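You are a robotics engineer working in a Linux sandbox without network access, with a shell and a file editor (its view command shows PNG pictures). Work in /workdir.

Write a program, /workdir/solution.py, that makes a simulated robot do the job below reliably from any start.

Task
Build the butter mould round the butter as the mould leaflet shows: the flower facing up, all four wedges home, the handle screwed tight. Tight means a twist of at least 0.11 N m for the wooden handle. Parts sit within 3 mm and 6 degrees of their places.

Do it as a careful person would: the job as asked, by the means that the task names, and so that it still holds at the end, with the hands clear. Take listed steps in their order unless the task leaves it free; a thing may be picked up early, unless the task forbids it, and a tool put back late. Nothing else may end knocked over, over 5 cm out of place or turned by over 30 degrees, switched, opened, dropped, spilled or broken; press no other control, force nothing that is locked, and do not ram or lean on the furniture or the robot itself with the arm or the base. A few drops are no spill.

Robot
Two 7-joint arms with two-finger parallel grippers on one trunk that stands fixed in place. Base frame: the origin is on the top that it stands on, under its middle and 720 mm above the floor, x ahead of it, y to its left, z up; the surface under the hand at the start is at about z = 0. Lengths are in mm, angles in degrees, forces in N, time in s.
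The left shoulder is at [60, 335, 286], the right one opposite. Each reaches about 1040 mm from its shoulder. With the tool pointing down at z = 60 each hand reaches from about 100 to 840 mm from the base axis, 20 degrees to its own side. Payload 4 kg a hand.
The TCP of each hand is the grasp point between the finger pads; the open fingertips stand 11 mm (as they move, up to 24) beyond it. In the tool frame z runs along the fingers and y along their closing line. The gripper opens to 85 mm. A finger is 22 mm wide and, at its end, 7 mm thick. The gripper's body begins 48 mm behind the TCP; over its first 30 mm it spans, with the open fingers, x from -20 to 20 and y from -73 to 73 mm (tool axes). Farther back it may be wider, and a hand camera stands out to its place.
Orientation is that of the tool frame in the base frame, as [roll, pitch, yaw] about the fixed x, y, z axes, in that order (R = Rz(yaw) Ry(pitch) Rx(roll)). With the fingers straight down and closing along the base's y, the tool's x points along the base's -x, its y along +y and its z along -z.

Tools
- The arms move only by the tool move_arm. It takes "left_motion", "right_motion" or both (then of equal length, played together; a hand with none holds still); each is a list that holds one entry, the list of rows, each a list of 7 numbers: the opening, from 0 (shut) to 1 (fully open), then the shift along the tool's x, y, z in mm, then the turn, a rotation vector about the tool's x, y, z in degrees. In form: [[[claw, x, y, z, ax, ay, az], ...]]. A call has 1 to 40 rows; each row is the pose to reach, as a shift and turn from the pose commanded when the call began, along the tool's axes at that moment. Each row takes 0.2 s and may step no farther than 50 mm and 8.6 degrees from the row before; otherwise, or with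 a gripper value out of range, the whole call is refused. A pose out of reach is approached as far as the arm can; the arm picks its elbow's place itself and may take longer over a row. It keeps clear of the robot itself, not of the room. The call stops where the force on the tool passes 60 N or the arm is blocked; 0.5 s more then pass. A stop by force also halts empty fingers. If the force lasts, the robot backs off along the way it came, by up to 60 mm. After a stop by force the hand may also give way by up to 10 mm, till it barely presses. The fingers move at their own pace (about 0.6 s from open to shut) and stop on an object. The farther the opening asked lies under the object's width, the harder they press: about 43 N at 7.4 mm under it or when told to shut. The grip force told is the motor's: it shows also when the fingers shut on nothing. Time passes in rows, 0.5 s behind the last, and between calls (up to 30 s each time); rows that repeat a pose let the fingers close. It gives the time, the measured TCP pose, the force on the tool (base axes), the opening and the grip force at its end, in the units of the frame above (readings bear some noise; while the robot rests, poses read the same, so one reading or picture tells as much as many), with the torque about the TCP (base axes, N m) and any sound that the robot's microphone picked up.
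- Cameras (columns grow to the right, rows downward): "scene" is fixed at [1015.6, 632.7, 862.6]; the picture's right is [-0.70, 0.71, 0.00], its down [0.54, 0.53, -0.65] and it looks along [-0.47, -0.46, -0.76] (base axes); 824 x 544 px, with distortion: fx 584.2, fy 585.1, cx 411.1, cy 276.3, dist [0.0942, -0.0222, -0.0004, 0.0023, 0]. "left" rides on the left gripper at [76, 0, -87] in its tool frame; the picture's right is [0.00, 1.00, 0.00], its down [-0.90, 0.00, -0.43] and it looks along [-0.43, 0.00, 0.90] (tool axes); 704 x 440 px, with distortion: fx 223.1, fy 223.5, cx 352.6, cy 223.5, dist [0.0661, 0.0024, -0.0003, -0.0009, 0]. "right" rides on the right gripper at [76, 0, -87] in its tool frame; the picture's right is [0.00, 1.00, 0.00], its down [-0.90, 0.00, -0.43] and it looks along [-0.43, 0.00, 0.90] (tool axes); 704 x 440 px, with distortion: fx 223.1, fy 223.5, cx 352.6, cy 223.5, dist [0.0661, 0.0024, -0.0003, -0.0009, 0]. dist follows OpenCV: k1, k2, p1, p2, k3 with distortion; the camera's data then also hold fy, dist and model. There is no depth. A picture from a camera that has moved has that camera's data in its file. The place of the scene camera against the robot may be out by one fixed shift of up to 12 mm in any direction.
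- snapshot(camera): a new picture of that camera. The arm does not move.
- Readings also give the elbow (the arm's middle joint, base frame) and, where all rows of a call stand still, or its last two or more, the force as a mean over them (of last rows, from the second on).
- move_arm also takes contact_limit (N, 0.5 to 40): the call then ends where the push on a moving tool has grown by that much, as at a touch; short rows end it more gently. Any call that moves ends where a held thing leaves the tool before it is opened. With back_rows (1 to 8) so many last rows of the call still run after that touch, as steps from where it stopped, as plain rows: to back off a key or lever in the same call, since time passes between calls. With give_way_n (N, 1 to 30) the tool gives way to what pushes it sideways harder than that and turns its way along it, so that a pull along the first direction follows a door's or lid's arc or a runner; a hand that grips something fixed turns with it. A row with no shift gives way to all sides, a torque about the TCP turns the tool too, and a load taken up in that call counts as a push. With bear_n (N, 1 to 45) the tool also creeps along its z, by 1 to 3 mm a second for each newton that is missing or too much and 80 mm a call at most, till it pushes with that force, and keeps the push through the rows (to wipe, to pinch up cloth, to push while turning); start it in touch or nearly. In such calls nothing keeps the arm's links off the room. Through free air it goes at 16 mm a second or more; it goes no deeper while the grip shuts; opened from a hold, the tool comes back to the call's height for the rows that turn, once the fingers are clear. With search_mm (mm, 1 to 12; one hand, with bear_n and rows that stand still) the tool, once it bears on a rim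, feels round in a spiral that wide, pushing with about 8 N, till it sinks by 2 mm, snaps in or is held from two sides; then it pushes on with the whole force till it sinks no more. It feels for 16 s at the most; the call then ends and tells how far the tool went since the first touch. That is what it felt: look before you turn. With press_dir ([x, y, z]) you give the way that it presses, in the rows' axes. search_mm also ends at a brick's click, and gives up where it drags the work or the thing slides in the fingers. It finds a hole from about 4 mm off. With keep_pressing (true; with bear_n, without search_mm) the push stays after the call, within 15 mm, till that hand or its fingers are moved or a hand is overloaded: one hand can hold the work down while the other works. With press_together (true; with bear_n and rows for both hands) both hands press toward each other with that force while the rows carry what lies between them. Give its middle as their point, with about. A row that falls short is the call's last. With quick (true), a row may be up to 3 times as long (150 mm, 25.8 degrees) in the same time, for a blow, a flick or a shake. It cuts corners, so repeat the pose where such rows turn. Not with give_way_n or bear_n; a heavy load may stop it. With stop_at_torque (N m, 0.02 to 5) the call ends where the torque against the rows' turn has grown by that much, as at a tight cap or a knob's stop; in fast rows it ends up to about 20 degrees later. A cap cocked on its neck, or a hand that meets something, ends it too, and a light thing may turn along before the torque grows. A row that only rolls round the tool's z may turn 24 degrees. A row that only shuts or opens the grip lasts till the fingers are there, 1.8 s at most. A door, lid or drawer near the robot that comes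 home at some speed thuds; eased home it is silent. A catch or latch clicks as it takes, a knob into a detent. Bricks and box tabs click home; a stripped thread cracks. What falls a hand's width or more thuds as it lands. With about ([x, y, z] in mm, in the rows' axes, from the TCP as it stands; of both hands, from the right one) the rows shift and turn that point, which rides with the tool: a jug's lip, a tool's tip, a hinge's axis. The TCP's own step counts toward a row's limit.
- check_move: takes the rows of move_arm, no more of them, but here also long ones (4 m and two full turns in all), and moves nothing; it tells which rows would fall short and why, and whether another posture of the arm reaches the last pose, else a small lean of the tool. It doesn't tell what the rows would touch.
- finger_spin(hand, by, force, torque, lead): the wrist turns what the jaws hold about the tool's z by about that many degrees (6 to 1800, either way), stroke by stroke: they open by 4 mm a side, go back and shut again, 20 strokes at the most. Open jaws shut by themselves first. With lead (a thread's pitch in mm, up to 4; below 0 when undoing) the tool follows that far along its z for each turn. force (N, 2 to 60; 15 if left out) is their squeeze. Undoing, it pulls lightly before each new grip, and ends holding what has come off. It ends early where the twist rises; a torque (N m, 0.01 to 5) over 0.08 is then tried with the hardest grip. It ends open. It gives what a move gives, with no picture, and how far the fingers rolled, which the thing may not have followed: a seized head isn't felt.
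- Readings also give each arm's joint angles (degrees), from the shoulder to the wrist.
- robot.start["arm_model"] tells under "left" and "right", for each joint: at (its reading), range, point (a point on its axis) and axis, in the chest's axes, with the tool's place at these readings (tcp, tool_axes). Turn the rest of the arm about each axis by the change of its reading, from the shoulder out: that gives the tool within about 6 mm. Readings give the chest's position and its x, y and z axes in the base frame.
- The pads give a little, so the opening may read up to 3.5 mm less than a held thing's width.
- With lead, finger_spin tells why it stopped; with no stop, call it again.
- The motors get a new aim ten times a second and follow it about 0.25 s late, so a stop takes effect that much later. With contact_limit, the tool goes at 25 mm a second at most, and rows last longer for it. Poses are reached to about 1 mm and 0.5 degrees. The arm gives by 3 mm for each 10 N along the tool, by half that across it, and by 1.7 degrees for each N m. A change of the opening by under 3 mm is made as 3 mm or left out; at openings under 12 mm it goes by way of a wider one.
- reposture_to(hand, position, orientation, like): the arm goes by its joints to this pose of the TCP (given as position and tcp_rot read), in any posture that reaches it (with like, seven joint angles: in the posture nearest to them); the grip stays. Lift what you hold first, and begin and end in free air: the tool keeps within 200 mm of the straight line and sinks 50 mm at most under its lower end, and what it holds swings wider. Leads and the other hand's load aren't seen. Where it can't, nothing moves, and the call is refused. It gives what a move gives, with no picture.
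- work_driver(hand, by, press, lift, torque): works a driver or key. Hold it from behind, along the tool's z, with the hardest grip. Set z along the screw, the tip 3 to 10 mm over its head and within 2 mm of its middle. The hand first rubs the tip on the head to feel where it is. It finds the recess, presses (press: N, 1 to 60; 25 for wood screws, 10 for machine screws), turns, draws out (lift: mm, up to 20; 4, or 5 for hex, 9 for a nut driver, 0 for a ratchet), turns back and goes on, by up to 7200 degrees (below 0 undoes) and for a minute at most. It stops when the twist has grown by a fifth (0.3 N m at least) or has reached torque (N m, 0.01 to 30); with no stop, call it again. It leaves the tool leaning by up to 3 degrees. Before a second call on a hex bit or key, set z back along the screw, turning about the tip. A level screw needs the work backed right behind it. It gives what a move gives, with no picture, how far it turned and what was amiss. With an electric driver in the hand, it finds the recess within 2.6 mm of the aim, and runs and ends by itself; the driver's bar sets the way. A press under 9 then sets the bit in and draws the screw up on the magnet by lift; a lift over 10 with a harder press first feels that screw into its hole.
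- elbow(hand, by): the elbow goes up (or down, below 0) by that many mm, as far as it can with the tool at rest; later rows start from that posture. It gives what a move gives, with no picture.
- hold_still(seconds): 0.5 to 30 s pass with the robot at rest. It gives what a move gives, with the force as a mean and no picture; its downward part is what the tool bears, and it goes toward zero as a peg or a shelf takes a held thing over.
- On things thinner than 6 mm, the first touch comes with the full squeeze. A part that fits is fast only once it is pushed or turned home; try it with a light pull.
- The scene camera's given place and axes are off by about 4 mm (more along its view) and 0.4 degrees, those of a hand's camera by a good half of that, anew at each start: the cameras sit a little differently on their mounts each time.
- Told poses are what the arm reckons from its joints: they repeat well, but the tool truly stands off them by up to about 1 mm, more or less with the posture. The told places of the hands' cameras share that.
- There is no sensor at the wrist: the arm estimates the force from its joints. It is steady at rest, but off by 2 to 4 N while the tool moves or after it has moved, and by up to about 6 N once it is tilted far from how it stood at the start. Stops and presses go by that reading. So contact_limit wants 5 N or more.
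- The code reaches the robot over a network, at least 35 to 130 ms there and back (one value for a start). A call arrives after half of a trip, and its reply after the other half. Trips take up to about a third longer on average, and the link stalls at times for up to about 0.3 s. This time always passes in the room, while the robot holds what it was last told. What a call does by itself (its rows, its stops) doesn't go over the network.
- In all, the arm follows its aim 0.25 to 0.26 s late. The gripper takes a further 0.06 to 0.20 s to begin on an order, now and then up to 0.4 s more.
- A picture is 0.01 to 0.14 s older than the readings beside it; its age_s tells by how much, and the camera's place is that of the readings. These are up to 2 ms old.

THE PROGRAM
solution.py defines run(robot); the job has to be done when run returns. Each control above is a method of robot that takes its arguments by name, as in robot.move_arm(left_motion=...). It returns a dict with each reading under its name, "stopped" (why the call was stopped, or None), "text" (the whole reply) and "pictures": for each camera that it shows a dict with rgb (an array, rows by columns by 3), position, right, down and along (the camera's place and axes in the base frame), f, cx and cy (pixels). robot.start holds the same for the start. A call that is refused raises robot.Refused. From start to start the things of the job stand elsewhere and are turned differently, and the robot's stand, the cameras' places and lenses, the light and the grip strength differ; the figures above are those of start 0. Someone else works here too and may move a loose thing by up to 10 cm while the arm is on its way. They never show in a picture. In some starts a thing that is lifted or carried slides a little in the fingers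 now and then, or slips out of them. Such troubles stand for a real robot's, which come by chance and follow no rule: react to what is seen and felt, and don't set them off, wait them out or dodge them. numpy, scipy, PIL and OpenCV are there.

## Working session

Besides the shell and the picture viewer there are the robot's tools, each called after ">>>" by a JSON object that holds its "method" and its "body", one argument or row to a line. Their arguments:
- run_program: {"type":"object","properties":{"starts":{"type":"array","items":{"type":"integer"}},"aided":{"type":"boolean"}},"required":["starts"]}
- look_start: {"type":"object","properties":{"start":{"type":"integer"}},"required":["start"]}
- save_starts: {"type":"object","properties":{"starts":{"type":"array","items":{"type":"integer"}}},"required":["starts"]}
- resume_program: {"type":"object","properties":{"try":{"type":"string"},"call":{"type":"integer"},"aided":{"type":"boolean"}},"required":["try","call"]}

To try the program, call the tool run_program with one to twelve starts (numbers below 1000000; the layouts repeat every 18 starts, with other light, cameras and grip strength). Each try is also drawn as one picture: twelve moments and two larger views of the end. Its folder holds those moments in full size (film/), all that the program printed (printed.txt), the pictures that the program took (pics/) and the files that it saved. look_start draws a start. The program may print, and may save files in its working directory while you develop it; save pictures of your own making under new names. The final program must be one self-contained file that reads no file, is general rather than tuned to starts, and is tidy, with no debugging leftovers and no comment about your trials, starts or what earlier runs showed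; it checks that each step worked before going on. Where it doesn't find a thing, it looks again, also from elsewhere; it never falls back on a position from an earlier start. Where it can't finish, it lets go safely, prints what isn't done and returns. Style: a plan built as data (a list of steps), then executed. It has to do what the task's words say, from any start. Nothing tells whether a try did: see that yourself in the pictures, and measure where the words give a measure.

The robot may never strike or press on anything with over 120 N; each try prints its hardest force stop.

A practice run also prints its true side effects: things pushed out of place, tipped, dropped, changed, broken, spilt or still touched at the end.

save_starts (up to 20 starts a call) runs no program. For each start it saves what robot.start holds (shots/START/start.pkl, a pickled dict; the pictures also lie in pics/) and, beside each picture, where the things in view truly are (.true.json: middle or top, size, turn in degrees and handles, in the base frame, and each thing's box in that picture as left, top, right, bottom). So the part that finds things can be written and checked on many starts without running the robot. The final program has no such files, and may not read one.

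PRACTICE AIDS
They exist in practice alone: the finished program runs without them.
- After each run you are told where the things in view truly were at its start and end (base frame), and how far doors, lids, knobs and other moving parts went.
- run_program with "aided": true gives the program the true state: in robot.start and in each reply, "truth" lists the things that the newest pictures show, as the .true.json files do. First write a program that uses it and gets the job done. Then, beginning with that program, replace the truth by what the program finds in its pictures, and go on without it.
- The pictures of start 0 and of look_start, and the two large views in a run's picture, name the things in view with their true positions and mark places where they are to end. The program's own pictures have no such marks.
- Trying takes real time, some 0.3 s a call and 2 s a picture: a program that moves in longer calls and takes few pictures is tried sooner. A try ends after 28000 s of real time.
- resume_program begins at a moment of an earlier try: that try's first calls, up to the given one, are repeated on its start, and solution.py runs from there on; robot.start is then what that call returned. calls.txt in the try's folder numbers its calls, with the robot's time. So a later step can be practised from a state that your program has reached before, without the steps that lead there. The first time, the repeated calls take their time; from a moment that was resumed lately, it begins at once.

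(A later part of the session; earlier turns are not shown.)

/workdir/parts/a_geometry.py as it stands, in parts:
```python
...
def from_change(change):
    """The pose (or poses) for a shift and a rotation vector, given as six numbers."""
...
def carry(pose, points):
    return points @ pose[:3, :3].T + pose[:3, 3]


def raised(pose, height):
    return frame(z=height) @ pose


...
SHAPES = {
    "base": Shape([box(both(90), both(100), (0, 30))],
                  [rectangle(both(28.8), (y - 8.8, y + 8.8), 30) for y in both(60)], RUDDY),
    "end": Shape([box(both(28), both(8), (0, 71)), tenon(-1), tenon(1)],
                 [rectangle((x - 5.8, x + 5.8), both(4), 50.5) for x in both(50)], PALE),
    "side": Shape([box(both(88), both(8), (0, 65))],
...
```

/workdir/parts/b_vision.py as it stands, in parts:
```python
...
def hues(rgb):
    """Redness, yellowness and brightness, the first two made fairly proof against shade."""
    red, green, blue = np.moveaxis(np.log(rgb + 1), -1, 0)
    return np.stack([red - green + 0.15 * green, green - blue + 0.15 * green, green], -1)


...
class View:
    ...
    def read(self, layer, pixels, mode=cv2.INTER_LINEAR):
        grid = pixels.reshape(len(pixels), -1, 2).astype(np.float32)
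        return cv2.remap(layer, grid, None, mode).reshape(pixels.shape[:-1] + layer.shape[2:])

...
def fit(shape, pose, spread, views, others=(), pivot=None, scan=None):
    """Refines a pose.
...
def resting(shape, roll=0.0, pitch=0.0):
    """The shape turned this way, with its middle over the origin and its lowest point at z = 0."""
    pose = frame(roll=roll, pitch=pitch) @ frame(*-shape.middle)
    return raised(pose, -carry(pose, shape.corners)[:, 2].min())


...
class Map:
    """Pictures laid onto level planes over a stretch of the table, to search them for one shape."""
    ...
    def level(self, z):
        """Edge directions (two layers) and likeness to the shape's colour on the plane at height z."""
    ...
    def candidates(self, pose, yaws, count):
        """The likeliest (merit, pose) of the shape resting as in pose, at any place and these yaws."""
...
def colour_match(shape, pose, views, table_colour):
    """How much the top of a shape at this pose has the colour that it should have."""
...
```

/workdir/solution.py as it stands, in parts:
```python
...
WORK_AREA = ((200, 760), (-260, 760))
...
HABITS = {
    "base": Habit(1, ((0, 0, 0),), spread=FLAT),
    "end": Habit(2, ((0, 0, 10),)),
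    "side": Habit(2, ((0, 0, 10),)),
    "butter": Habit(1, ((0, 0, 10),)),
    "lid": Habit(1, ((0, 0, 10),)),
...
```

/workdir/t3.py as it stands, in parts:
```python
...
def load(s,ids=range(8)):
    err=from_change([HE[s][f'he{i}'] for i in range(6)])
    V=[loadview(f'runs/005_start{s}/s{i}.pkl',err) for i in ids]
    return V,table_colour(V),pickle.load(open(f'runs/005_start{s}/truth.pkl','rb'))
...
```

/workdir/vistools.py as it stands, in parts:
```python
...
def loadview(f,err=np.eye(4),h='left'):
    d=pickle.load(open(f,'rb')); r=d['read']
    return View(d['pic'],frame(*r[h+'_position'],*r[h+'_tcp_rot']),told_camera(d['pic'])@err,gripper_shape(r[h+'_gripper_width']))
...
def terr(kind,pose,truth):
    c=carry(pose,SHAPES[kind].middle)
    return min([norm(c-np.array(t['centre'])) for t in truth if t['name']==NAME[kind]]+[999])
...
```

```bash
cd /workdir && cat parts/e_work.py
```

```text
# ---------------------------------------------------------------- handling the parts

HALF_TURN = frame(yaw=180)
FAST, STEADY, SLOW, CREEP = 38.0, 22.0, 5.0, 1.5       # mm a row


@dataclass
class Grip:
    """The fingertips' pose on a part, its width there, and the openings to come with and to hold by."""
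    tips: np.ndarray
    width: float
    open: float
    shut: float = 0.0
    shifts: tuple = (0,)

    def tool(self):
        return self.tips @ frame(z=-fingertip(self.width))


GRIPS = {
    "end": Grip(downward(0, 0, 39), 16, 42),
    "side": Grip(downward(0, 0, 35), 16, 42, shifts=(0, 20, -20)),
    "plate": Grip(downward(0, 0, 3), 54, 76, shifts=(0, 12, -12, 22, -22)),
    "butter": Grip(downward(0, 0, 8), 52, 74, 49.9),
    "wedge": Grip(downward(0, 0, 54.5), 16, 32),
    "lid": Grip(downward(0, 0, 16), 26, 50),
    "handle": Grip(downward(0, 0, 22), 35.5, 60),
}
SIDE_TOP_GRIP = Grip(downward(0, 0, 56.5), 16, 30)
LYING_HANDLE_GRIP = Grip(frame(z=34, pitch=-90) @ downward(0, 0, -10), 35.5, 58, shifts=(0, 5, -5))
TURNING_HANDLE_GRIP = Grip(frame(z=34, pitch=-38) @ downward(0, 0, -9), 35.5, 58)

SURVEY = [(480, 580, 230, 90), (500, 380, 230, 90), (510, 170, 230, 90), (510, -30, 220, 90),
          (510, -60, 200, 0), (560, 200, 220, 0), (580, 480, 220, 0), (400, 560, 230, 0)]
CLOSE_LOOKS = [(200, 0), (135, 90), (135, 0), (135, -90)]


class Worker:
    def __init__(self, robot):
        self.hand, self.bench = Hand(robot), Bench()
        self.held = self.grip = self.base = None

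    # ---- getting about

    def clearance(self, tool, opening=None, *left_out):
        gripper = gripper_shape(round(self.hand.width if opening is None else opening))
        room = self.bench.clearance(gripper, tool, self.held, *left_out)
        if self.held:
            room = min(room, self.bench.clearance(self.held.shape, tool @ self.grip, self.held))
        return min(room, carry(tool, gripper.corners)[:, 2].min())

    def go(self, *legs, touch=None):
        """Moves the hand and what it holds; with touch it ends at a push of so many N. Returns whether it got there."""
        hand, width = self.hand, self.hand.width
        arrived = hand.move(*legs, **({"contact_limit": touch} if touch else {}))
        if self.held:
            self.held.pose = hand.pose @ self.grip
            if hand.width < width - 3 or hand.squeeze < 0.7:
                raise Setback(f"the {self.held.kind} has slipped out of the fingers")
        if not arrived and not touch:
            raise Setback(f"the arm was stopped: {hand.stopped}")
        return arrived

    def bring(self, *legs, touch=None):
        """Like go, with poses of the held thing."""
        return self.go(*((pose @ inv(self.grip), stride) for pose, stride in legs), touch=touch)

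    def travel(self, goal):
        """Goes up, across and down to the goal, by the lowest way that is clear."""
        start, opening = self.hand.pose, max(self.hand.width, self.hand.opening)
        for height in np.arange(min(start[2, 3], goal[2, 3]), 420, 10):
            first, last = (raised(pose, max(0, height - pose[2, 3])) for pose in (start, goal))
            if all(self.clearance(pose, opening) > 14 for pose in between(first, last, 25)[::-1]):
                break
        legs = [(pose, STEADY if self.held else FAST) for pose in (first, last, goal)]
        self.go(*(leg for leg, before in zip(legs, (start, first, last)) if not np.allclose(leg[0], before)), legs[-1])

    def look_from(self, pose):
        while self.clearance(pose, self.hand.opening) < 15:
            pose = raised(pose, 8)
        self.travel(pose)
        return self.hand.look()

    # ---- finding things

    def survey(self):
        hand, bench = self.hand, self.bench
        hand.make_ready()
        views = [self.look_from(downward(*place)) for place in SURVEY]
        bench.table_colour = np.median(np.vstack([hues(v.image[::8, ::8])[v.free[::8, ::8] > 0.9] for v in views]), 0)
        shape = SHAPES["base"]
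        for _, pose in Map(shape, views, WORK_AREA, bench.table_colour).candidates(resting(shape), np.arange(-90, 90, 2), 3):
            close = [self.look_from(downward(*pose[:2, 3], z, heading)) for z, heading in CLOSE_LOOKS]
            found, hand.camera_error = calibrate(pose, close)
            trace("calibrated", found, change_between(np.eye(4), hand.camera_error))
            if found.quality > 0.65:
                break
        self.base = Thing("base", found.pose)
        bench.things.append(self.base)
        for view in views:
            view.camera = told_camera(view.picture) @ hand.camera_error
        bench.take_stock(views + close[3:])

    # ---- picking up

    def choose_grip(self, thing, grip, flips):
        """The tool's pose and opening for this grip, varied as little as needed to keep clear of other things."""
        options = []
        for opening, back, shift, flip in itertools.product((grip.open, grip.width + 9), (0, 3, 6), grip.shifts, flips):
            tool = thing.pose @ grip.tool() @ frame(x=shift, z=-back, yaw=flip)
            wrist = abs(wrist_angle(tool))
            options.append((back + abs(shift) / 8 + 2 * (opening < grip.open) + wrist / 100 + 60 * (wrist > 155), tool, opening))
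        best = None
        for cost, tool, opening in sorted(options, key=lambda option: option[0]):
            if best is None or cost < best[0]:
                room = min(self.clearance(tool @ frame(z=-back), width, thing)
                           for back, width in ((0, opening), (0, grip.width), (20, opening)))
                cost += 8 * max(0, 2.5 - room)
                if best is None or cost < best[0]:
                    best = cost, tool, opening
        trace("grip", thing, best[0], best[2], best[1])
        return best[1:]

    def pick(self, thing, grip, flips=(0, 180)):
        hand = self.hand
        for _ in range(3):
            tool, hand.opening = self.choose_grip(thing, grip, flips)
            back = fingertip(grip.width) + 20 - carry(inv(tool) @ thing.pose, thing.shape.corners)[:, 2].min()
            ready = tool @ frame(z=-back)
            beside = downward(*thing.middle[:2], ready[2, 3] + 25, bearing(tool[:3, 1]) + 90) @ frame(-55, 35)
            views = [self.look_from(beside), self.look_from(ready)]
            found = self.bench.refit(thing, views, (5, 5, 0, 0, 0, 6))
            trace("inspect", thing, found, views)
            if min(found.quality, found.latest + 0.1) < HABITS[thing.kind].sure:
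                raise Setback(f"the {thing.kind} is not where it was")
            moved = norm(carry(found.pose, thing.shape.middle) - thing.middle)
            thing.move_to(found.pose)
            if moved < 6:
                break
        tool, hand.opening = self.choose_grip(thing, grip, [min(flips, key=lambda flip: angle_between(
            (thing.pose @ grip.tool() @ frame(yaw=flip))[:3, 1], tool[:3, 1]))])
        self.go((tool @ frame(z=-back), STEADY))
        self.grasp(thing, grip, tool)
        self.go((raised(hand.pose, 35 if thing.kind == "wedge" else 12), 10))

    def grasp(self, thing, grip, tool):
        """Goes in along the fingers and shuts them."""
        hand = self.hand
        self.go((tool, SLOW), touch=8)
        if change_between(tool, hand.pose)[2] < -4:
            raise Setback(f"the fingers met something on their way to the {thing.kind}")
        hand.set_opening(grip.shut)
        if grip.shut:
            self.firm_up(grip)
        if not -3.6 < hand.width - grip.width < 2:
            raise Setback(f"the fingers missed the {thing.kind}")
        tool = tool @ from_change(change_between(tool, hand.pose) * [1, 0, 1, 0, 1, 0])
        if (inv(tool) @ thing.pose)[1, 1] > 0.7 and thing.pose[2, 2] > 0.7:
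            thing.pose = thing.pose @ HALF_TURN
        self.held, self.grip = thing, inv(tool) @ thing.pose

    def firm_up(self, grip):
        """Shuts the fingers anew, a little farther each time, till they hold a soft thing with a few N."""
        hand, opening = self.hand, grip.shut
        for _ in range(6):
            hand.send(np.zeros((2, 6)))
            if hand.squeeze > 1.9:
                return
            opening -= 0.2 if hand.squeeze > 1.0 else 0.5
            hand.set_opening(grip.width + 6)
            hand.set_opening(opening)

    def let_go(self, room=14, back=40):
        hand, thing, self.held = self.hand, self.held, None
        hand.set_opening(hand.width + room)
        self.go((hand.pose @ frame(z=-back), 15))
        return thing

    # ---- looking at the work

    def see_held(self, view):
        """Updates how the held thing sits in the fingers; it may have slid."""
        thing, pose = self.held, view.tool @ self.grip
        pivot, others = view.tool @ frame(z=fingertip(self.hand.width) - 10), self.bench.solids(thing)
        found = fit(thing.shape, pose, (0.5, 0.3, 0.6, 0.2, 0.3, 0.4), [view], others, pivot)
        slid = fit(thing.shape, pose, (3, 0.5, 3, 0.5, 3, 2), [view], others, pivot, (8, 0, 12, 0, 12, 0))
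        trace("held", thing, found, [view], slid.quality, change_between(pivot, slid.pose @ inv(pose) @ pivot))
        if slid.quality > found.quality + 0.06:
            found = slid
        if found.quality < 0.4:
            raise Setback(f"the {thing.kind} does not sit in the fingers as it should")
        self.grip, thing.pose = inv(view.tool) @ found.pose, found.pose

    def see_mould(self, view, *kinds):
        """Updates the places of the base and of the seated parts of these kinds."""
        found = fit(self.base.shape, self.base.pose, (2, 2, 0.2, 0.03, 0.03, 1), [view], self.bench.solids(self.base))
        trace("base", self.base, found, [view])
        if found.quality < 0.5:
            raise Setback("the base is not where it was")
        shift = found.pose @ inv(self.base.pose)
        for thing in self.bench.things:
            if thing.seated or thing is self.base:
                thing.pose = shift @ thing.pose
        for thing in self.bench.of_kind(*kinds):
            if thing.seated:
                found = fit(thing.shape, thing.pose, (0.3, 0.3, 0.1, 0.1, 0.1, 0.3), [view], self.bench.solids(thing))
                trace("base:host", thing, found, [view], change_between(thing.pose, found.pose))
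                if found.quality > 0.55:
                    thing.pose = found.pose

    def seat_of(self, step):
        """Where a part belongs; it shares the play of the ends in their slots, or that of the lid."""
        seat = self.base.pose @ step.seat
        hosts = [thing for thing in self.bench.of_kind(step.host) if thing.seated]
        weights = np.array([1 / norm(host.middle[:2] - seat[:2, 3]).clip(1) ** 4 for host in hosts])
        for host, weight in zip(hosts, weights / weights.sum()):
            seat[:2, 3] += weight * (host.pose - self.base.pose @ host.seated.seat)[:2, 3]
        return seat

    def line_up(self, step, far, near):
        """Brings the held part before its seat, looking from the far place and then from the near one."""
        self.travel(self.seat_of(step) @ far @ inv(self.grip))
        for _ in range(4):
            view = self.hand.look()
            self.see_held(view)
            self.see_mould(view, step.host)
            goal = self.seat_of(step) @ near
            if norm(change_between(goal, self.held.pose)) < 2:
                break
            self.bring((goal, 8))
        return self.seat_of(step)

    def confirm(self, thing, step):
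        """Looks whether a part that was let go sits in its seat."""
        seat, thing.seated = self.seat_of(step), None
        views = [self.look_from(self.hand.pose @ frame(-45, 35, -5))]
        found = fit(thing.shape, seat, (2, 2, 1.5, 1, 1, 2), views, self.bench.solids(thing))
        off = change_between(seat, found.pose)
        trace("confirm", thing, found, views, off)
        thing.pose = found.pose
        if found.quality < 0.5 or norm(off[:3]) > 2.5 or norm(off[3:]) > 5:
            raise Setback(f"the {step.name} does not sit in its place")
        thing.seated = step

    # ---- the ways in which parts are fitted

    def sink(self, step, last):
        """Lowers the held part into its seat until it is no more than last above it."""
        for attempt in range(3):
            seat = self.line_up(step, frame(z=step.entry + 16), frame(z=step.entry + 4))
            trace("lined", change_between(seat, self.held.pose))
            self.bring((raised(seat, step.entry + 2), 2), (raised(seat, step.entry - 4), CREEP),
                       (raised(seat, min(step.entry - 4, 3)), SLOW), (raised(seat, -1), CREEP), touch=6)
            trace("down", change_between(seat, self.held.pose))
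            if self.held.pose[2, 3] - seat[2, 3] < last:
                return
            self.bring((raised(seat, step.entry + 8), SLOW))
        raise Setback(f"the {step.name} does not go into its place")

    def lower(self, step):
        self.sink(step, 2)
        self.confirm(self.let_go(), step)

    def slide(self, step):
        """Stands a side on the base, slides it onto the tenons, and takes it by its top edge to push it home."""
        out = np.sign(step.seat[0, 3])
        seat = self.line_up(step, frame(y=out * 52, z=18), frame(y=out * 44, z=4))
        self.bring((seat @ frame(y=out * 44, z=-3), CREEP), touch=5)
        trace("touched", change_between(seat, self.held.pose))
        self.grip = inv(self.hand.pose) @ raised(self.held.pose, seat[2, 3] - self.held.pose[2, 3])
        self.bring((seat @ frame(y=out * 41, z=0.5), CREEP), (seat @ frame(y=out * 33, z=0.5), CREEP),
                   (seat @ frame(y=out * 20, z=0.5), 3), touch=6)
        off = change_between(seat, self.held.pose)
        trace("slid", off)
        if abs(off[1]) > 23:
            raise Setback(f"the {step.name} does not go onto the tenons")
        thing = self.let_go(7, 32)
        tool = thing.pose @ SIDE_TOP_GRIP.tool()
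        self.hand.opening = SIDE_TOP_GRIP.open
        self.go((raised(tool, 11), SLOW))
        self.grasp(thing, SIDE_TOP_GRIP, tool)
        self.bring((seat @ frame(y=out * 3, z=0.3), 4), (seat @ frame(y=-out * 0.7, z=0.3), CREEP), touch=6)
        trace("home", change_between(seat, thing.pose))
        self.confirm(self.let_go(7, 30), step)

    def screw(self, step):
        hand = self.hand
        self.sink(step, 11)
        self.held = None
        for _ in range(4):
            reply = hand.note(hand.robot.finger_spin(hand="left", by=1080, lead=2, torque=0.15))
            if reply["fingers rolled"] < 1000:
                break

    def set_down(self, pose):
        self.travel(raised(pose, 16) @ inv(self.grip))
        self.see_held(self.hand.look())
        self.bring((raised(pose, 4), SLOW), (raised(pose, -3), CREEP), touch=6)
        thing = self.let_go(20)
        thing.pose = pose

    def stand_up(self, handle):
        rack, = self.bench.of_kind("rack")
        place = frame(*carry(rack.pose, np.array([-20, 20, 10])), yaw=90)
        self.pick(handle, LYING_HANDLE_GRIP)
        self.set_down(place @ resting(handle.shape, 0, 86))
        self.pick(handle, TURNING_HANDLE_GRIP, (180,))
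        self.set_down(place)


@dataclass
class Step:
    name: str
    kind: str
    seat: np.ndarray
    entry: float
    fitting: object
    host: str = "end"


PLAN = [
    *(Step("end", "end", frame(0, y, 24), 6, Worker.lower, None) for y in (60, -60)),
    Step("plate", "plate", frame(0, 0, 30, yaw=-90), 65, Worker.lower),
    Step("butter", "butter", frame(0, 0, 46, yaw=-90), 49, Worker.lower),
    *(Step("side", "side", frame(x, 0, 30, yaw=-90), 0, Worker.slide) for x in (36, -36)),
    *(Step("wedge", "wedge", frame(x, y, 44.5), 30, Worker.lower) for x in (50, -50) for y in (60, -60)),
    Step("lid", "lid", frame(0, 0, 84, yaw=-90), 11, Worker.lower),
    Step("handle", "handle", frame(0, 0, 112), 15, Worker.screw, "lid"),
]


def do_step(worker, step):
    loose = [thing for thing in worker.bench.of_kind(step.kind) if not thing.seated]
    thing = min(loose, key=lambda thing: norm(thing.middle - worker.base.middle))
    if thing.kind == "handle" and thing.pose[2, 2] < 0.7:
        worker.stand_up(thing)
    worker.pick(thing, GRIPS[thing.kind])
    step.fitting(worker, step)


def run(robot):
    worker = Worker(robot)
    worker.survey()
    for step in PLAN:
        do_step(worker, step)
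```

```bash
cd /workdir && cat dev_tail.py build.sh sim_offline.py x3.py lg.py; echo ------; cat vistools.py sf.py
```

```text
# ================================================================ development harness
exec(open('/workdir/vistools.py').read())
import os, traceback, json
DEV = json.load(open('/workdir/dev.json'))
LOG = open('log.txt', 'w', buffering=1)
RES = open('residuals.txt', 'w', buffering=1)
STATE = dict(n=0, truth=[], k=0, t=0, worker=None)

def fmt(a):
    if isinstance(a, np.ndarray): return str(desc(a) if a.shape == (4, 4) else a)
    if isinstance(a, Thing): return f"{a.kind}{desc(a.pose)}" + (f" terr={terr(a.kind, a.pose, STATE['truth']):.1f}" if STATE['truth'] else '')
    if isinstance(a, Fit): return f"q={a.quality:.2f} l={100*a.latest:.0f} n={a.count} {desc(a.pose)}"
    if isinstance(a, float): return f"{a:.2f}"
    return str(a)

def trace(tag, *args):
    views = next((a for a in args if isinstance(a, list)), None)
    extra = ''
    if views:
        thing = next(a for a in args if isinstance(a, Thing)); found = next(a for a in args if isinstance(a, Fit))
        STATE['k'] += 1; os.makedirs('fits', exist_ok=True)
        w = STATE['worker']
        pickle.dump(dict(tag=tag, kind=thing.kind, prior=thing.pose, pose=found.pose, views=[v.tag for v in views],
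                         cameras=[v.camera for v in views], others=[(t.kind, t.pose) for t in w.bench.things if t is not thing]),
                    open(f"fits/{STATE['k']:03d}.pkl", 'wb'))
        extra = f" fit#{STATE['k']}"
    print(f"  {tag}:", *(fmt(a) for a in args if not isinstance(a, list)), extra, file=LOG)

class Recorder:
    def __init__(s, robot): s.r = robot; s.start = robot.start; s.Refused = robot.Refused; STATE['truth'] = robot.start.get('truth') or []
    def __getattr__(s, name):
        def call(**k):
            STATE['n'] += 1
            r = getattr(s.r, name)(**k)
            if r.get('truth'):
                STATE['truth'] = r['truth']
            opts = {a: b for a, b in k.items() if not a.endswith('motion')}
            if 'left_position' in r:
                rows = k.get('left_motion', [[]])[0]
                now = frame(*r['left_position'], *r['left_tcp_rot'])
                if rows and 'pose' in STATE: print(STATE['n'], int(bool(r['stopped'])), norm(rows[-1][1:4]), *(now - STATE['pose'] @ from_change(rows[-1][1:]))[:3, 3].round(2), file=RES)
                STATE['pose'] = now
                print(f"#{STATE['n']} t={r['t']} {name[:4]} {len(rows)} {opts or ''} p={r['left_position']} r={r['left_tcp_rot']} F={r['left_ft_force']} w={r['left_gripper_width']} g={r['left_grasp_force']} j7={r['left_joint angles'][6]}",
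                      r['stopped'] or '', *(l for l in r['text'].split('\n') if not l.startswith(('left_', 'right_', 'chest', 't:', 'left joints', 'right joints', 'truth')) and l.strip() and l.strip() != r['stopped']), file=LOG)
            return r
        return call

_look = Hand.look
def look(self):
    v = _look(self); v.tag = STATE['n']; os.makedirs('views', exist_ok=True)
    pic = dict(v.picture); pic['rgb'] = cv2.imencode('.png', pic['rgb'][..., ::-1], [cv2.IMWRITE_PNG_COMPRESSION, 1])[1]
    pickle.dump(dict(pic=pic, tool=v.tool, camera=v.camera, width=self.width, truth=STATE['truth']), open(f"views/{v.tag:03d}.pkl", 'wb'))
    print(f"#{v.tag} look", file=LOG)
    return v
Hand.look = look

def dump_state(w, index):
    things = w.bench.things
    pickle.dump(dict(index=index, things=[dict(t.__dict__, seated=next((i for i, st in enumerate(PLAN) if st is t.seated), None)) for t in things], colour=w.bench.table_colour, err=w.hand.camera_error,
                     opening=w.hand.opening, n=STATE['n']), open(f'state{index}.pkl', 'wb'))

def run(robot):
    robot = Recorder(robot); t0 = time.process_time()
    try:
        w = STATE['worker'] = Worker(robot); first = 0
        if DEV.get('resume'):
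            d = pickle.load(open(DEV['resume'], 'rb')); first = d['index']; STATE['n'] = d['n']
            w.bench.things = [Thing(**dict(t, seated=None if t['seated'] is None else PLAN[t['seated']])) for t in d['things']]; w.bench.table_colour = d['colour']
            w.hand.camera_error, w.hand.opening = d['err'], d['opening']; w.base, = w.bench.of_kind('base')
        elif not DEV.get('bare'):
            w.survey()
        for index, step in list(enumerate(PLAN))[first:DEV.get('until', 99)]:
            w.hand.note(robot.hold_still(seconds=0.5)); dump_state(w, index)
            print(f"=== step {index} {step.name} (resume at call {STATE['n']})", file=LOG)
            do_step(w, step)
        if not DEV.get('bare'): w.hand.note(robot.hold_still(seconds=0.5)); dump_state(w, min(len(PLAN), DEV.get('until', 99)))
        print(f"=== end (resume at call {STATE['n']})", file=LOG)
        if DEV.get('extra'): exec(open(DEV['extra']).read(), dict(globals(), w=w, robot=robot))
    except Setback as e:
        print('SETBACK', e, file=LOG); print('SETBACK', e)
        w.hand.look(); w.held = None; w.hand.set_opening(85); w.hand.move((raised(w.hand.pose, 100), 20))
        p = w.hand.pose[:2, 3].copy()
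        for a in (0, -90): w.look_from(downward(*p, 200, a))
    except Exception:
        traceback.print_exc(file=LOG); print(traceback.format_exc()[-300:])
    print('cpu', round(time.process_time() - t0), 'calls', STATE['n'])
#!/bin/bash
# usage: build.sh '{"until":3}'
cd /workdir; echo "${1:-{\}}" > dev.json
cat parts/[a-z]_*.py dev_tail.py > solution.py; python3 -m py_compile solution.py && echo built
# offline check of take_stock and grip choice on saved survey views
exec(''.join(open(f'/workdir/parts/{n}').read() for n in sorted(__import__('os').listdir('/workdir/parts')) if n.endswith('.py')))
exec(open('/workdir/vistools.py').read())
HE=pickle.load(open('he.pkl','rb'))
def trace(tag,*a):
    if tag=='found': print(f' {a[0].kind[:4]}:{a[1]:.2f}/{terr(a[0].kind,a[0].pose,truth):.0f}',end='')
    if tag=='grip': print(f' [{a[0].kind[:4]} c={a[1]:.1f} o={a[2]:.0f}]',end='')
for s in map(int,sys.argv[1:]):
    err=from_change([HE[s][f'he{i}'] for i in range(6)]); t0=time.process_time()
    V=[loadview(f'runs/005_start{s}/s{i}.pkl',err) for i in (0,1,2,3,4,5,6,7,9)]; truth=pickle.load(open(f'runs/005_start{s}/truth.pkl','rb'))
    class R: start=pickle.load(open(f'shots/{s}/start.pkl','rb'))
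    w=Worker(R); b=w.bench; b.table_colour=np.median(np.vstack([hues(v.image[::8,::8])[v.free[::8,::8]>.9] for v in V]),0)
    print(s,end=''); b.take_stock(V); print('  n=',len(b.things),round(time.process_time()-t0))
    for t in b.of_kind('plate','butter','lid','handle'): w.choose_grip(t,LYING_HANDLE_GRIP if t.kind=='handle' else GRIPS[t.kind],(0,180))
    print()
h=w.hand
for T in (0.15,0.2,0.3,0.45):
    r=h.note(robot.finger_spin(hand='left',by=90,lead=2,torque=T)); v=h.look()
    print([(x['name'],x['centre'],x['yaw']) for x in STATE['truth'] if x['name'] in('wooden handle','mould lid','mould base')],r['left_wrist_torque'],file=LOG)
h.move((raised(h.pose,60),20))
import sys,re
# compact view of a log: lg.py dir from_step to_step [-q]
d=sys.argv[1]; a=int(sys.argv[2]) if len(sys.argv)>2 else -1; b=int(sys.argv[3]) if len(sys.argv)>3 and sys.argv[3][0]!='-' else a
quiet='-q' in sys.argv
cur=-1
for l in open(f'/workdir/runs/{d}/log.txt'):
    l=l.rstrip()
    m=re.match(r'=== step (\d+)',l)
    if m: cur=int(m.group(1))
    if not a<=cur<=b or l.endswith(' look') or ' hold 0' in l: continue
    l=re.sub(r'stopped in row (\d+) \(left hand\): the force on the tool changed by as much as was asked.*',r'TOUCH@\1',l)
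    l=l.replace("'contact_limit'",'cl').replace(', ',' ')
    l=re.sub(r' j7=\S+','',l); l=re.sub(r' t=\S+','',l); l=re.sub(r'\s+',' ',l).replace('[ ','[').replace(' ]',']')
    if l.startswith('#'):
        plain=re.search(r'g=\S+ ?$',l)
        if quiet and plain and ('{' not in l or 'cl: 8' in l): continue
        l=re.sub(r' r=\[.*?\]','',l)
    else:
        l=re.sub(r'(\w+)\[[^\]]*\]( terr=\S+)? q=',r'\1\2 q=',l)
        l=re.sub(r'(\.\d)\d',r'\1',l) if 'q=' not in l else re.sub(r'(?<!q=0)(\.\d)\d',r'\1',l)
    print(l[:330])
------
import pickle,time,sys
np.set_printoptions(precision=2,suppress=True,linewidth=200)
NAME={'end':'mould end','side':'mould side','wedge':'locking wedge','plate':'flower plate','butter':'cold butter block','lid':'mould lid','handle':'wooden handle','rack':'butter board','board':'mould wall board','base':'mould base','leaflet':'mould leaflet'}
def loadview(f,err=np.eye(4),h='left'):
    d=pickle.load(open(f,'rb')); r=d['read']
    return View(d['pic'],frame(*r[h+'_position'],*r[h+'_tcp_rot']),told_camera(d['pic'])@err,gripper_shape(r[h+'_gripper_width']))
def desc(T): return np.r_[T[:3,3],Rotation.from_matrix(T[:3,:3]).as_euler('xyz',degrees=True)]
def terr(kind,pose,truth):
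    c=carry(pose,SHAPES[kind].middle)
    return min([norm(c-np.array(t['centre'])) for t in truth if t['name']==NAME[kind]]+[999])
def overlay(view,items,others=(),size=(460,330),full=False):
    L=[]
    for shape,pose in items:
        pts,n,off,st=view.match(shape,pose,[o for o in others if o[1] is not pose],2)
        L+=list(zip(view.pixels(carry(pose,pts)),n,off,st))
    u=np.array([l[0] for l in L]) if L and not full else np.array([[0,0],[703,439]])
    lo=np.maximum(u.min(0)-20,0).astype(int); hi=(u.max(0)+20).astype(int)
    c=view.picture['rgb'][lo[1]:hi[1],lo[0]:hi[0],::-1]; sc=min(size[0]/c.shape[1],size[1]/c.shape[0],5)
    c=cv2.resize(c,None,fx=sc,fy=sc,interpolation=cv2.INTER_CUBIC)
    for a,n,off,st in L:
        A=(a-lo+.5)*sc-.5; t=np.array([n[1],-n[0]])*2
        cv2.line(c,tuple(((A-t)*16).astype(int)),tuple(((A+t)*16).astype(int)),(255,128,0) if st<.3 else (0,255,0) if abs(off)<.7 else (255,0,255),1,cv2.LINE_AA,4)
    return cv2.copyMakeBorder(c,0,max(0,size[1]+2-c.shape[0]),0,max(0,size[0]+2-c.shape[1]),0)[:size[1]+2,:size[0]+2]
def sheet(ims,out,cols=3):
    ims=list(ims)
    while len(ims)%cols: ims.append(ims[0]*0)
    cv2.imwrite(out,np.vstack([np.hstack(ims[j:j+cols]) for j in range(0,len(ims),cols)]))
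def getview(d,tag,camera=None):
    v=pickle.load(open(f'/workdir/runs/{d}/views/{tag:03d}.pkl','rb'))
    v['pic']['rgb']=cv2.imdecode(v['pic']['rgb'],1)[...,::-1].copy()
    V=View(v['pic'],v['tool'],v['camera'] if camera is None else camera,gripper_shape(v['width'])); V.truth=v['truth']; V.width=v['width']; V.tag=tag
    return V
def getfit(d,k):
    f=pickle.load(open(f'/workdir/runs/{d}/fits/{k:03d}.pkl','rb'))
    f['V']=[getview(d,t,c) for t,c in zip(f['views'],f['cameras'])]
    f['solids']=[(SHAPES[k],p) for k,p in f['others']]; f['shape']=SHAPES[f['kind']]
    return f
# sf.py dir [-c3] [-f] [-sWxH] items: N = fit overlay, vN = plain view
from vis import *
d=sys.argv[1]; cols=3; full=False; size=(460,300); ims=[]
for a in sys.argv[2:]:
    if a.startswith('-c'): cols=int(a[2:])
    elif a=='-f': full=True
    elif a.startswith('-s'): size=tuple(map(int,a[2:].split('x')))
    elif '_start' in a: d=a
    elif a[0]=='v': ims.append(overlay(getview(d,int(a[1:])),[],size=size,full=True))
    else:
        f=getfit(d,int(a)); ims+=[overlay(v,[(f['shape'],f['pose'])],f['solids'],size,full) for v in f['V']]
sheet(ims,'v/h.png',cols)
```

View /workdir/start0/pics/000_scene.png

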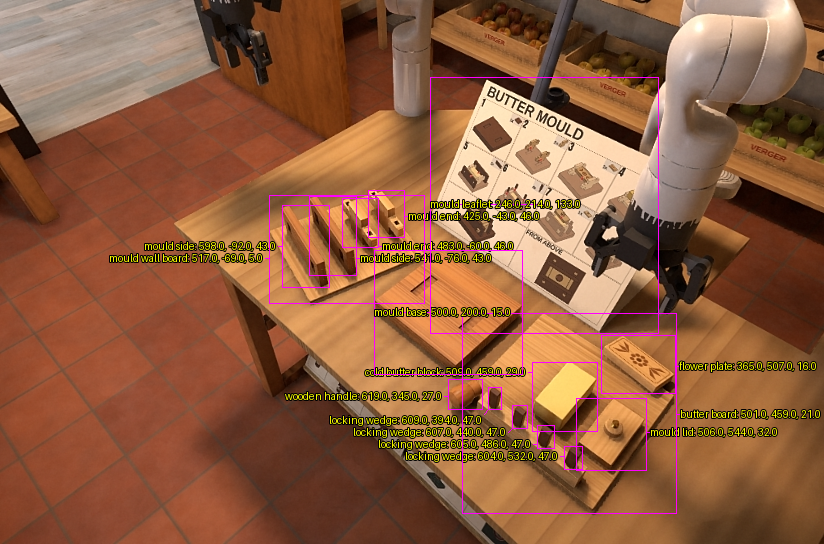

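```bash
cd /workdir && python3 - <<'E'
import pickle,json,glob
for s in range(18):
    T={}
    for f in glob.glob(f'shots/{s}/pics/*.true.json'):
        d=json.load(open(f)); 
        L=d if isinstance(d,list) else d.get('things',d)
        for t in L: T.setdefault(t['name'],[]); (T[t['name']].append(t) if not any(abs(t['centre'][0]-u['centre'][0])+abs(t['centre'][1]-u['centre'][1])<1 for u in T[t['name']]) else 0)
    if s==0:
        for k,v in T.items(): print(k,[(t['centre'],t.get('size'),t.get('yaw')) for t in v])
    else: print(s,*[(k[:9],[round(c) for c in T[k][0]['centre']],round(T[k][0].get('yaw',0))) for k in ('mould base','flower plate','wooden handle','cold butter block','mould lid') if k in T])
E
```

```text
mould end [([483.0, -60.0, 46.0], [16.0, 134.0, 71.0], 164.0), ([425.0, -43.0, 46.0], [16.0, 134.0, 71.0], 164.0)]
mould side [([598.0, -92.0, 43.0], [176.0, 16.0, 65.0], 74.0), ([541.0, -76.0, 43.0], [176.0, 16.0, 65.0], 74.0)]
locking wedge [([609.0, 394.0, 47.0], [16.0, 10.0, 70.0], 92.0), ([607.0, 440.0, 47.0], [16.0, 10.0, 70.0], 92.0), ([605.0, 486.0, 47.0], [16.0, 10.0, 70.0], 92.0), ([604.0, 532.0, 47.0], [16.0, 10.0, 70.0], 92.0)]
flower plate [([365.0, 507.0, 16.0], [102.0, 54.0, 16.0], -97.0)]
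cold butter block [([509.0, 459.0, 29.0], [100.0, 52.0, 38.0], -178.0)]
mould lid [([506.0, 544.0, 32.0], [102.0, 54.0, 43.0], -178.0)]
wooden handle [([619.0, 345.0, 27.0], [36.0, 36.0, 52.0], 100.0)]
butter board [([501.0, 459.0, 21.0], [250.0, 250.0, 42.0], 92.0)]
mould wall board [([517.0, -69.0, 5.0], [220.0, 250.0, 10.0], 74.0)]
mould base [([500.0, 200.0, 15.0], [200.0, 180.0, 30.0], 90.0)]
mould leaflet [([246.0, 214.0, 133.0], [420.0, 193.0, 265.0], 90.0)]
1 ('mould bas', [500, 200, 15], 90) ('flower pl', [650, 277, 8], 70) ('wooden ha', [473, 610, 17], -104) ('cold butt', [518, 465, 29], 180) ('mould lid', [518, 550, 32], 180)
2 ('mould bas', [500, 200, 15], 90) ('flower pl', [468, 369, 18], 156) ('wooden ha', [702, 346, 17], 3) ('cold butt', [524, 470, 29], -178) ('mould lid', [521, 555, 32], -178)
3 ('mould bas', [500, 200, 15], 90) ('flower pl', [443, 364, 18], -170) ('wooden ha', [647, 256, 17], 36) ('cold butt', [513, 461, 29], -179) ('mould lid', [511, 546, 32], -179)
4 ('mould bas', [500, 200, 15], 90) ('flower pl', [415, 536, 18], 89) ('wooden ha', [522, 607, 17], -79) ('cold butt', [521, 458, 29], 180) ('mould lid', [521, 543, 32], 180)
5 ('mould bas', [500, 200, 15], 90) ('flower pl', [647, 300, 14], -104) ('wooden ha', [668, 434, 17], 40) ('cold butt', [527, 468, 29], 178) ('mould lid', [530, 553, 32], 178)
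6 ('mould bas', [500, 200, 15], 90) ('flower pl', [543, 351, 18], -176) ('wooden ha', [427, 352, 27], 143) ('cold butt', [517, 465, 29], 180) ('mould lid', [517, 550, 32], 180)
7 ('mould bas', [500, 200, 15], 90) ('flower pl', [500, 378, 18], -179) ('wooden ha', [398, 600, 20], 86) ('cold butt', [498, 463, 29], -179) ('mould lid', [497, 548, 32], -179)
8 ('mould bas', [500, 200, 15], 90) ('flower pl', [659, 303, 8], 62) ('wooden ha', [673, 557, 17], -48) ('cold butt', [503, 451, 29], -179) ('mould lid', [502, 536, 32], -179)
9 ('mould bas', [500, 200, 15], 90) ('flower pl', [527, 386, 18], -176) ('wooden ha', [287, 588, 17], 135) ('cold butt', [521, 471, 29], -176) ('mould lid', [515, 555, 32], -176)
10 ('mould bas', [500, 200, 15], 90) ('flower pl', [664, 183, 8], 31) ('wooden ha', [288, 627, 17], -59) ('cold butt', [507, 469, 29], -175) ('mould lid', [499, 554, 32], -175)
11 ('mould bas', [500, 200, 15], 90) ('flower pl', [672, 229, 8], -134) ('wooden ha', [689, 378, 17], 61) ('cold butt', [507, 466, 29], -179) ('mould lid', [506, 551, 32], -179)
12 ('mould bas', [500, 200, 15], 90) ('flower pl', [576, 683, 8], -121) ('wooden ha', [328, 483, 17], 56) ('cold butt', [518, 465, 29], 180) ('mould lid', [518, 550, 32], 180)
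13 ('mould bas', [500, 200, 15], 90) ('flower pl', [518, 380, 18], 180) ('wooden ha', [349, 436, 17], 92) ('cold butt', [518, 465, 29], 180) ('mould lid', [518, 550, 32], 180)
14 ('mould bas', [500, 200, 15], 90) ('flower pl', [665, 243, 8], -85) ('wooden ha', [504, 659, 17], 95) ('cold butt', [518, 465, 29], 180) ('mould lid', [518, 550, 32], 180)
15 ('mould bas', [500, 200, 15], 90) ('flower pl', [517, 366, 18], 178) ('wooden ha', [427, 394, 27], 3) ('cold butt', [519, 451, 29], 178) ('mould lid', [522, 535, 32], 178)
16 ('mould bas', [500, 200, 15], 90) ('flower pl', [683, 289, 8], -68) ('wooden ha', [614, 633, 17], 21) ('cold butt', [514, 471, 29], -180) ('mould lid', [514, 556, 32], -180)
17 ('mould bas', [500, 200, 15], 90) ('flower pl', [523, 363, 18], -179) ('wooden ha', [404, 385, 27], 59) ('cold butt', [521, 448, 29], -179) ('mould lid', [520, 533, 32], -179)
```

```bash
cd /workdir && cat vis.py && cat > t8.py <<'E'
from vis import *
HE=pickle.load(open('he.pkl','rb'))
def trace(*a): pass
kind=sys.argv[1]
for s in map(int,sys.argv[2:]):
    err=from_change([HE[s][f'he{i}'] for i in range(6)]); t0=time.process_time()
    V=[loadview(f'runs/005_start{s}/s{i}.pkl',err) for i in (0,1,2,3,4,5,6,7,9)]; truth=pickle.load(open(f'runs/005_start{s}/truth.pkl','rb'))
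    tc=np.median(np.vstack([hues(v.image[::8,::8])[v.free[::8,::8]>.9] for v in V]),0)
    shape,habit=SHAPES[kind],HABITS[kind]
    chart=Map(shape,V,WORK_AREA,tc); yaws=np.arange(*habit.yaws,min(12,np.degrees(4/shape.radius)))
    print(s,end=': ')
    for roll,pitch,h in habit.rests:
      for m,pose in chart.candidates(raised(resting(shape,roll,pitch),h),yaws,12):
        c=carry(pose,shape.middle); near=sorted(V,key=lambda v:norm(v.camera[:3,3]-c))[:4]
        f=fit(shape,pose,habit.spread,near); g=fit(shape,pose,habit.spread,near,scan=(3,3,0,0,0,3))
        e=terr(kind,pose,truth)
        print(f'{m:.2f}'+(f'<e{e:.0f} q{f.quality:.2f}/{terr(kind,f.pose,truth):.0f} {g.quality:.2f}/{terr(kind,g.pose,truth):.0f} c{colour_match(shape,g.pose,near,tc):.2f}>' if e<15 else f'({g.quality:.2f})'),end=' ')
    print(round(time.process_time()-t0,1))
E
python3 t8.py end 1 2 3 5 6; python3 t8.py side 1 2 3 5 6
```

```text
import pickle,time,sys
exec(open('/workdir/parts/a_geometry.py').read()+open('/workdir/parts/b_vision.py').read())
exec(open('/workdir/vistools.py').read())Traceback (most recent call last):
  File "/workdir/t8.py", line 9, in <module>
    shape,habit=SHAPES[kind],HABITS[kind]
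                             ^^^^^^
NameError: name 'HABITS' is not defined
Traceback (most recent call last):
  File "/workdir/t8.py", line 9, in <module>
    shape,habit=SHAPES[kind],HABITS[kind]
                             ^^^^^^
NameError: name 'HABITS' is not defined
```

```bash
cd /workdir && cat > vis.py <<'E'
import pickle,time,sys,os
exec(''.join(open(f'/workdir/parts/{n}').read() for n in sorted(os.listdir('/workdir/parts')) if n.endswith('.py')))
exec(open('/workdir/vistools.py').read())
def trace(*a): pass
E
(python3 t8.py end 1 2 3 5 6 > v/o1.txt &  python3 t8.py side 1 2 3 5 6 > v/o2.txt; wait); cat v/o1.txt v/o2.txt
```

```text
1: 0.27(0.22) 0.23(0.15) 0.23<e1 q0.84/1 0.84/1 c0.69> 0.23(0.13) 0.23(0.18) 0.22(0.23) 0.22(0.19) 0.22(0.22) 0.22(0.17) 0.22(0.23) 0.22(0.16) 0.22(0.26) 6.2
2: 0.27(0.19) 0.27(0.18) 0.25(0.09) 0.23(0.11) 0.22(0.12) 0.22(0.11) 0.22(0.13) 0.22(0.16) 0.22(0.19) 0.22<e3 q0.63/0 0.63/0 c0.74> 0.21(0.08) 0.21(0.19) 6.3
3: 0.29(0.22) 0.25(0.17) 0.24(0.13) 0.24(0.15) 0.23(0.18) 0.22(0.15) 0.22(0.14) 0.21(0.09) 0.21(0.14) 0.21(0.22) 0.21(0.13) 0.21(0.13) 6.1
5: 0.27<e2 q0.79/1 0.78/1 c0.69> 0.26(0.26) 0.25(0.15) 0.23(0.18) 0.23(0.24) 0.22(0.17) 0.22(0.16) 0.22(0.19) 0.22(0.16) 0.22(0.14) 0.21(0.18) 0.21(0.27) 6.1
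6: 0.26(0.25) 0.26(0.19) 0.24(0.18) 0.24(0.38) 0.23(0.20) 0.23(0.27) 0.23(0.35) 0.23(0.13) 0.23(0.21) 0.22(0.18) 0.22(0.18) 0.22(0.09) 5.9
1: 0.25<e4 q0.86/1 0.86/1 c0.44> 0.22(0.27) 0.21(0.28) 0.20(0.21) 0.20<e2 q0.85/1 0.85/1 c0.24> 0.20(0.23) 0.20(0.14) 0.20(0.29) 0.19(0.15) 0.19(0.18) 0.18(0.65) 0.18(0.27) 6.4
2: 0.29<e3 q0.71/1 0.71/1 c0.44> 0.24(0.51) 0.22(0.19) 0.21(0.16) 0.20(0.18) 0.19(0.18) 0.19(0.24) 0.19(0.45) 0.19(0.10) 0.19(0.27) 0.19(0.34) 0.18(0.36) 6.6
3: 0.22<e2 q0.82/1 0.82/1 c0.34> 0.20(0.56) 0.20(0.22) 0.19(0.29) 0.19(0.17) 0.18(0.31) 0.18(0.21) 0.18(0.29) 0.18(0.18) 0.18(0.20) 0.18(0.16) 0.18(0.28) 6.0
5: 0.28<e1 q0.81/1 0.81/1 c0.43> 0.25(0.61) 0.24(0.54) 0.24(0.62) 0.24<e2 q0.74/0 0.74/0 c0.32> 0.22(0.25) 0.21(0.23) 0.20(0.25) 0.20(0.18) 0.20(0.26) 0.20(0.58) 0.20(0.25) 6.1
6: 0.26<e2 q0.52/3 0.71/1 c0.49> 0.23(0.53) 0.22(0.18) 0.22(0.26) 0.21<e2 q0.67/2 0.67/2 c0.34> 0.20(0.33) 0.20(0.32) 0.20(0.20) 0.20(0.28) 0.19(0.28) 0.19(0.22) 0.18(0.30) 6.2
```

```bash
cd /workdir && cat > t9.py <<'E'
from vis import *
HE=pickle.load(open('he.pkl','rb'))
ims=[]
for s in (3,6):
    err=from_change([HE[s][f'he{i}'] for i in range(6)])
    V=[loadview(f'runs/005_start{s}/s{i}.pkl',err) for i in (0,1,2,3,4,5,6,7,9)]; truth=pickle.load(open(f'runs/005_start{s}/truth.pkl','rb'))
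    tc=np.median(np.vstack([hues(v.image[::8,::8])[v.free[::8,::8]>.9] for v in V]),0)
    sh=SHAPES['end']; r=sh.radius; sh.radius=50
    chart=Map(sh,V,((420,600),(-160,30)),tc); sh.radius=r
    a,b,c=chart.level(80)
    hsv=np.dstack([(np.degrees(np.arctan2(b,a))%360/2),np.full(a.shape,255),(np.hypot(a,b)*400).clip(0,255)]).astype(np.uint8)
    ims.append(cv2.resize(cv2.cvtColor(hsv,cv2.COLOR_HSV2BGR),(330,330)))
    ims.append(cv2.resize(np.dstack([(c*255).astype(np.uint8)]*3),(330,330)))
    ims.append(cv2.resize(V[3].picture['rgb'][40:370,140:560,::-1],(420,330)))
cv2.imwrite('v/h.png',np.vstack([np.hstack(ims[:3]),np.hstack(ims[3:])]))
E
python3 t9.py
```

```text
(no output)
```

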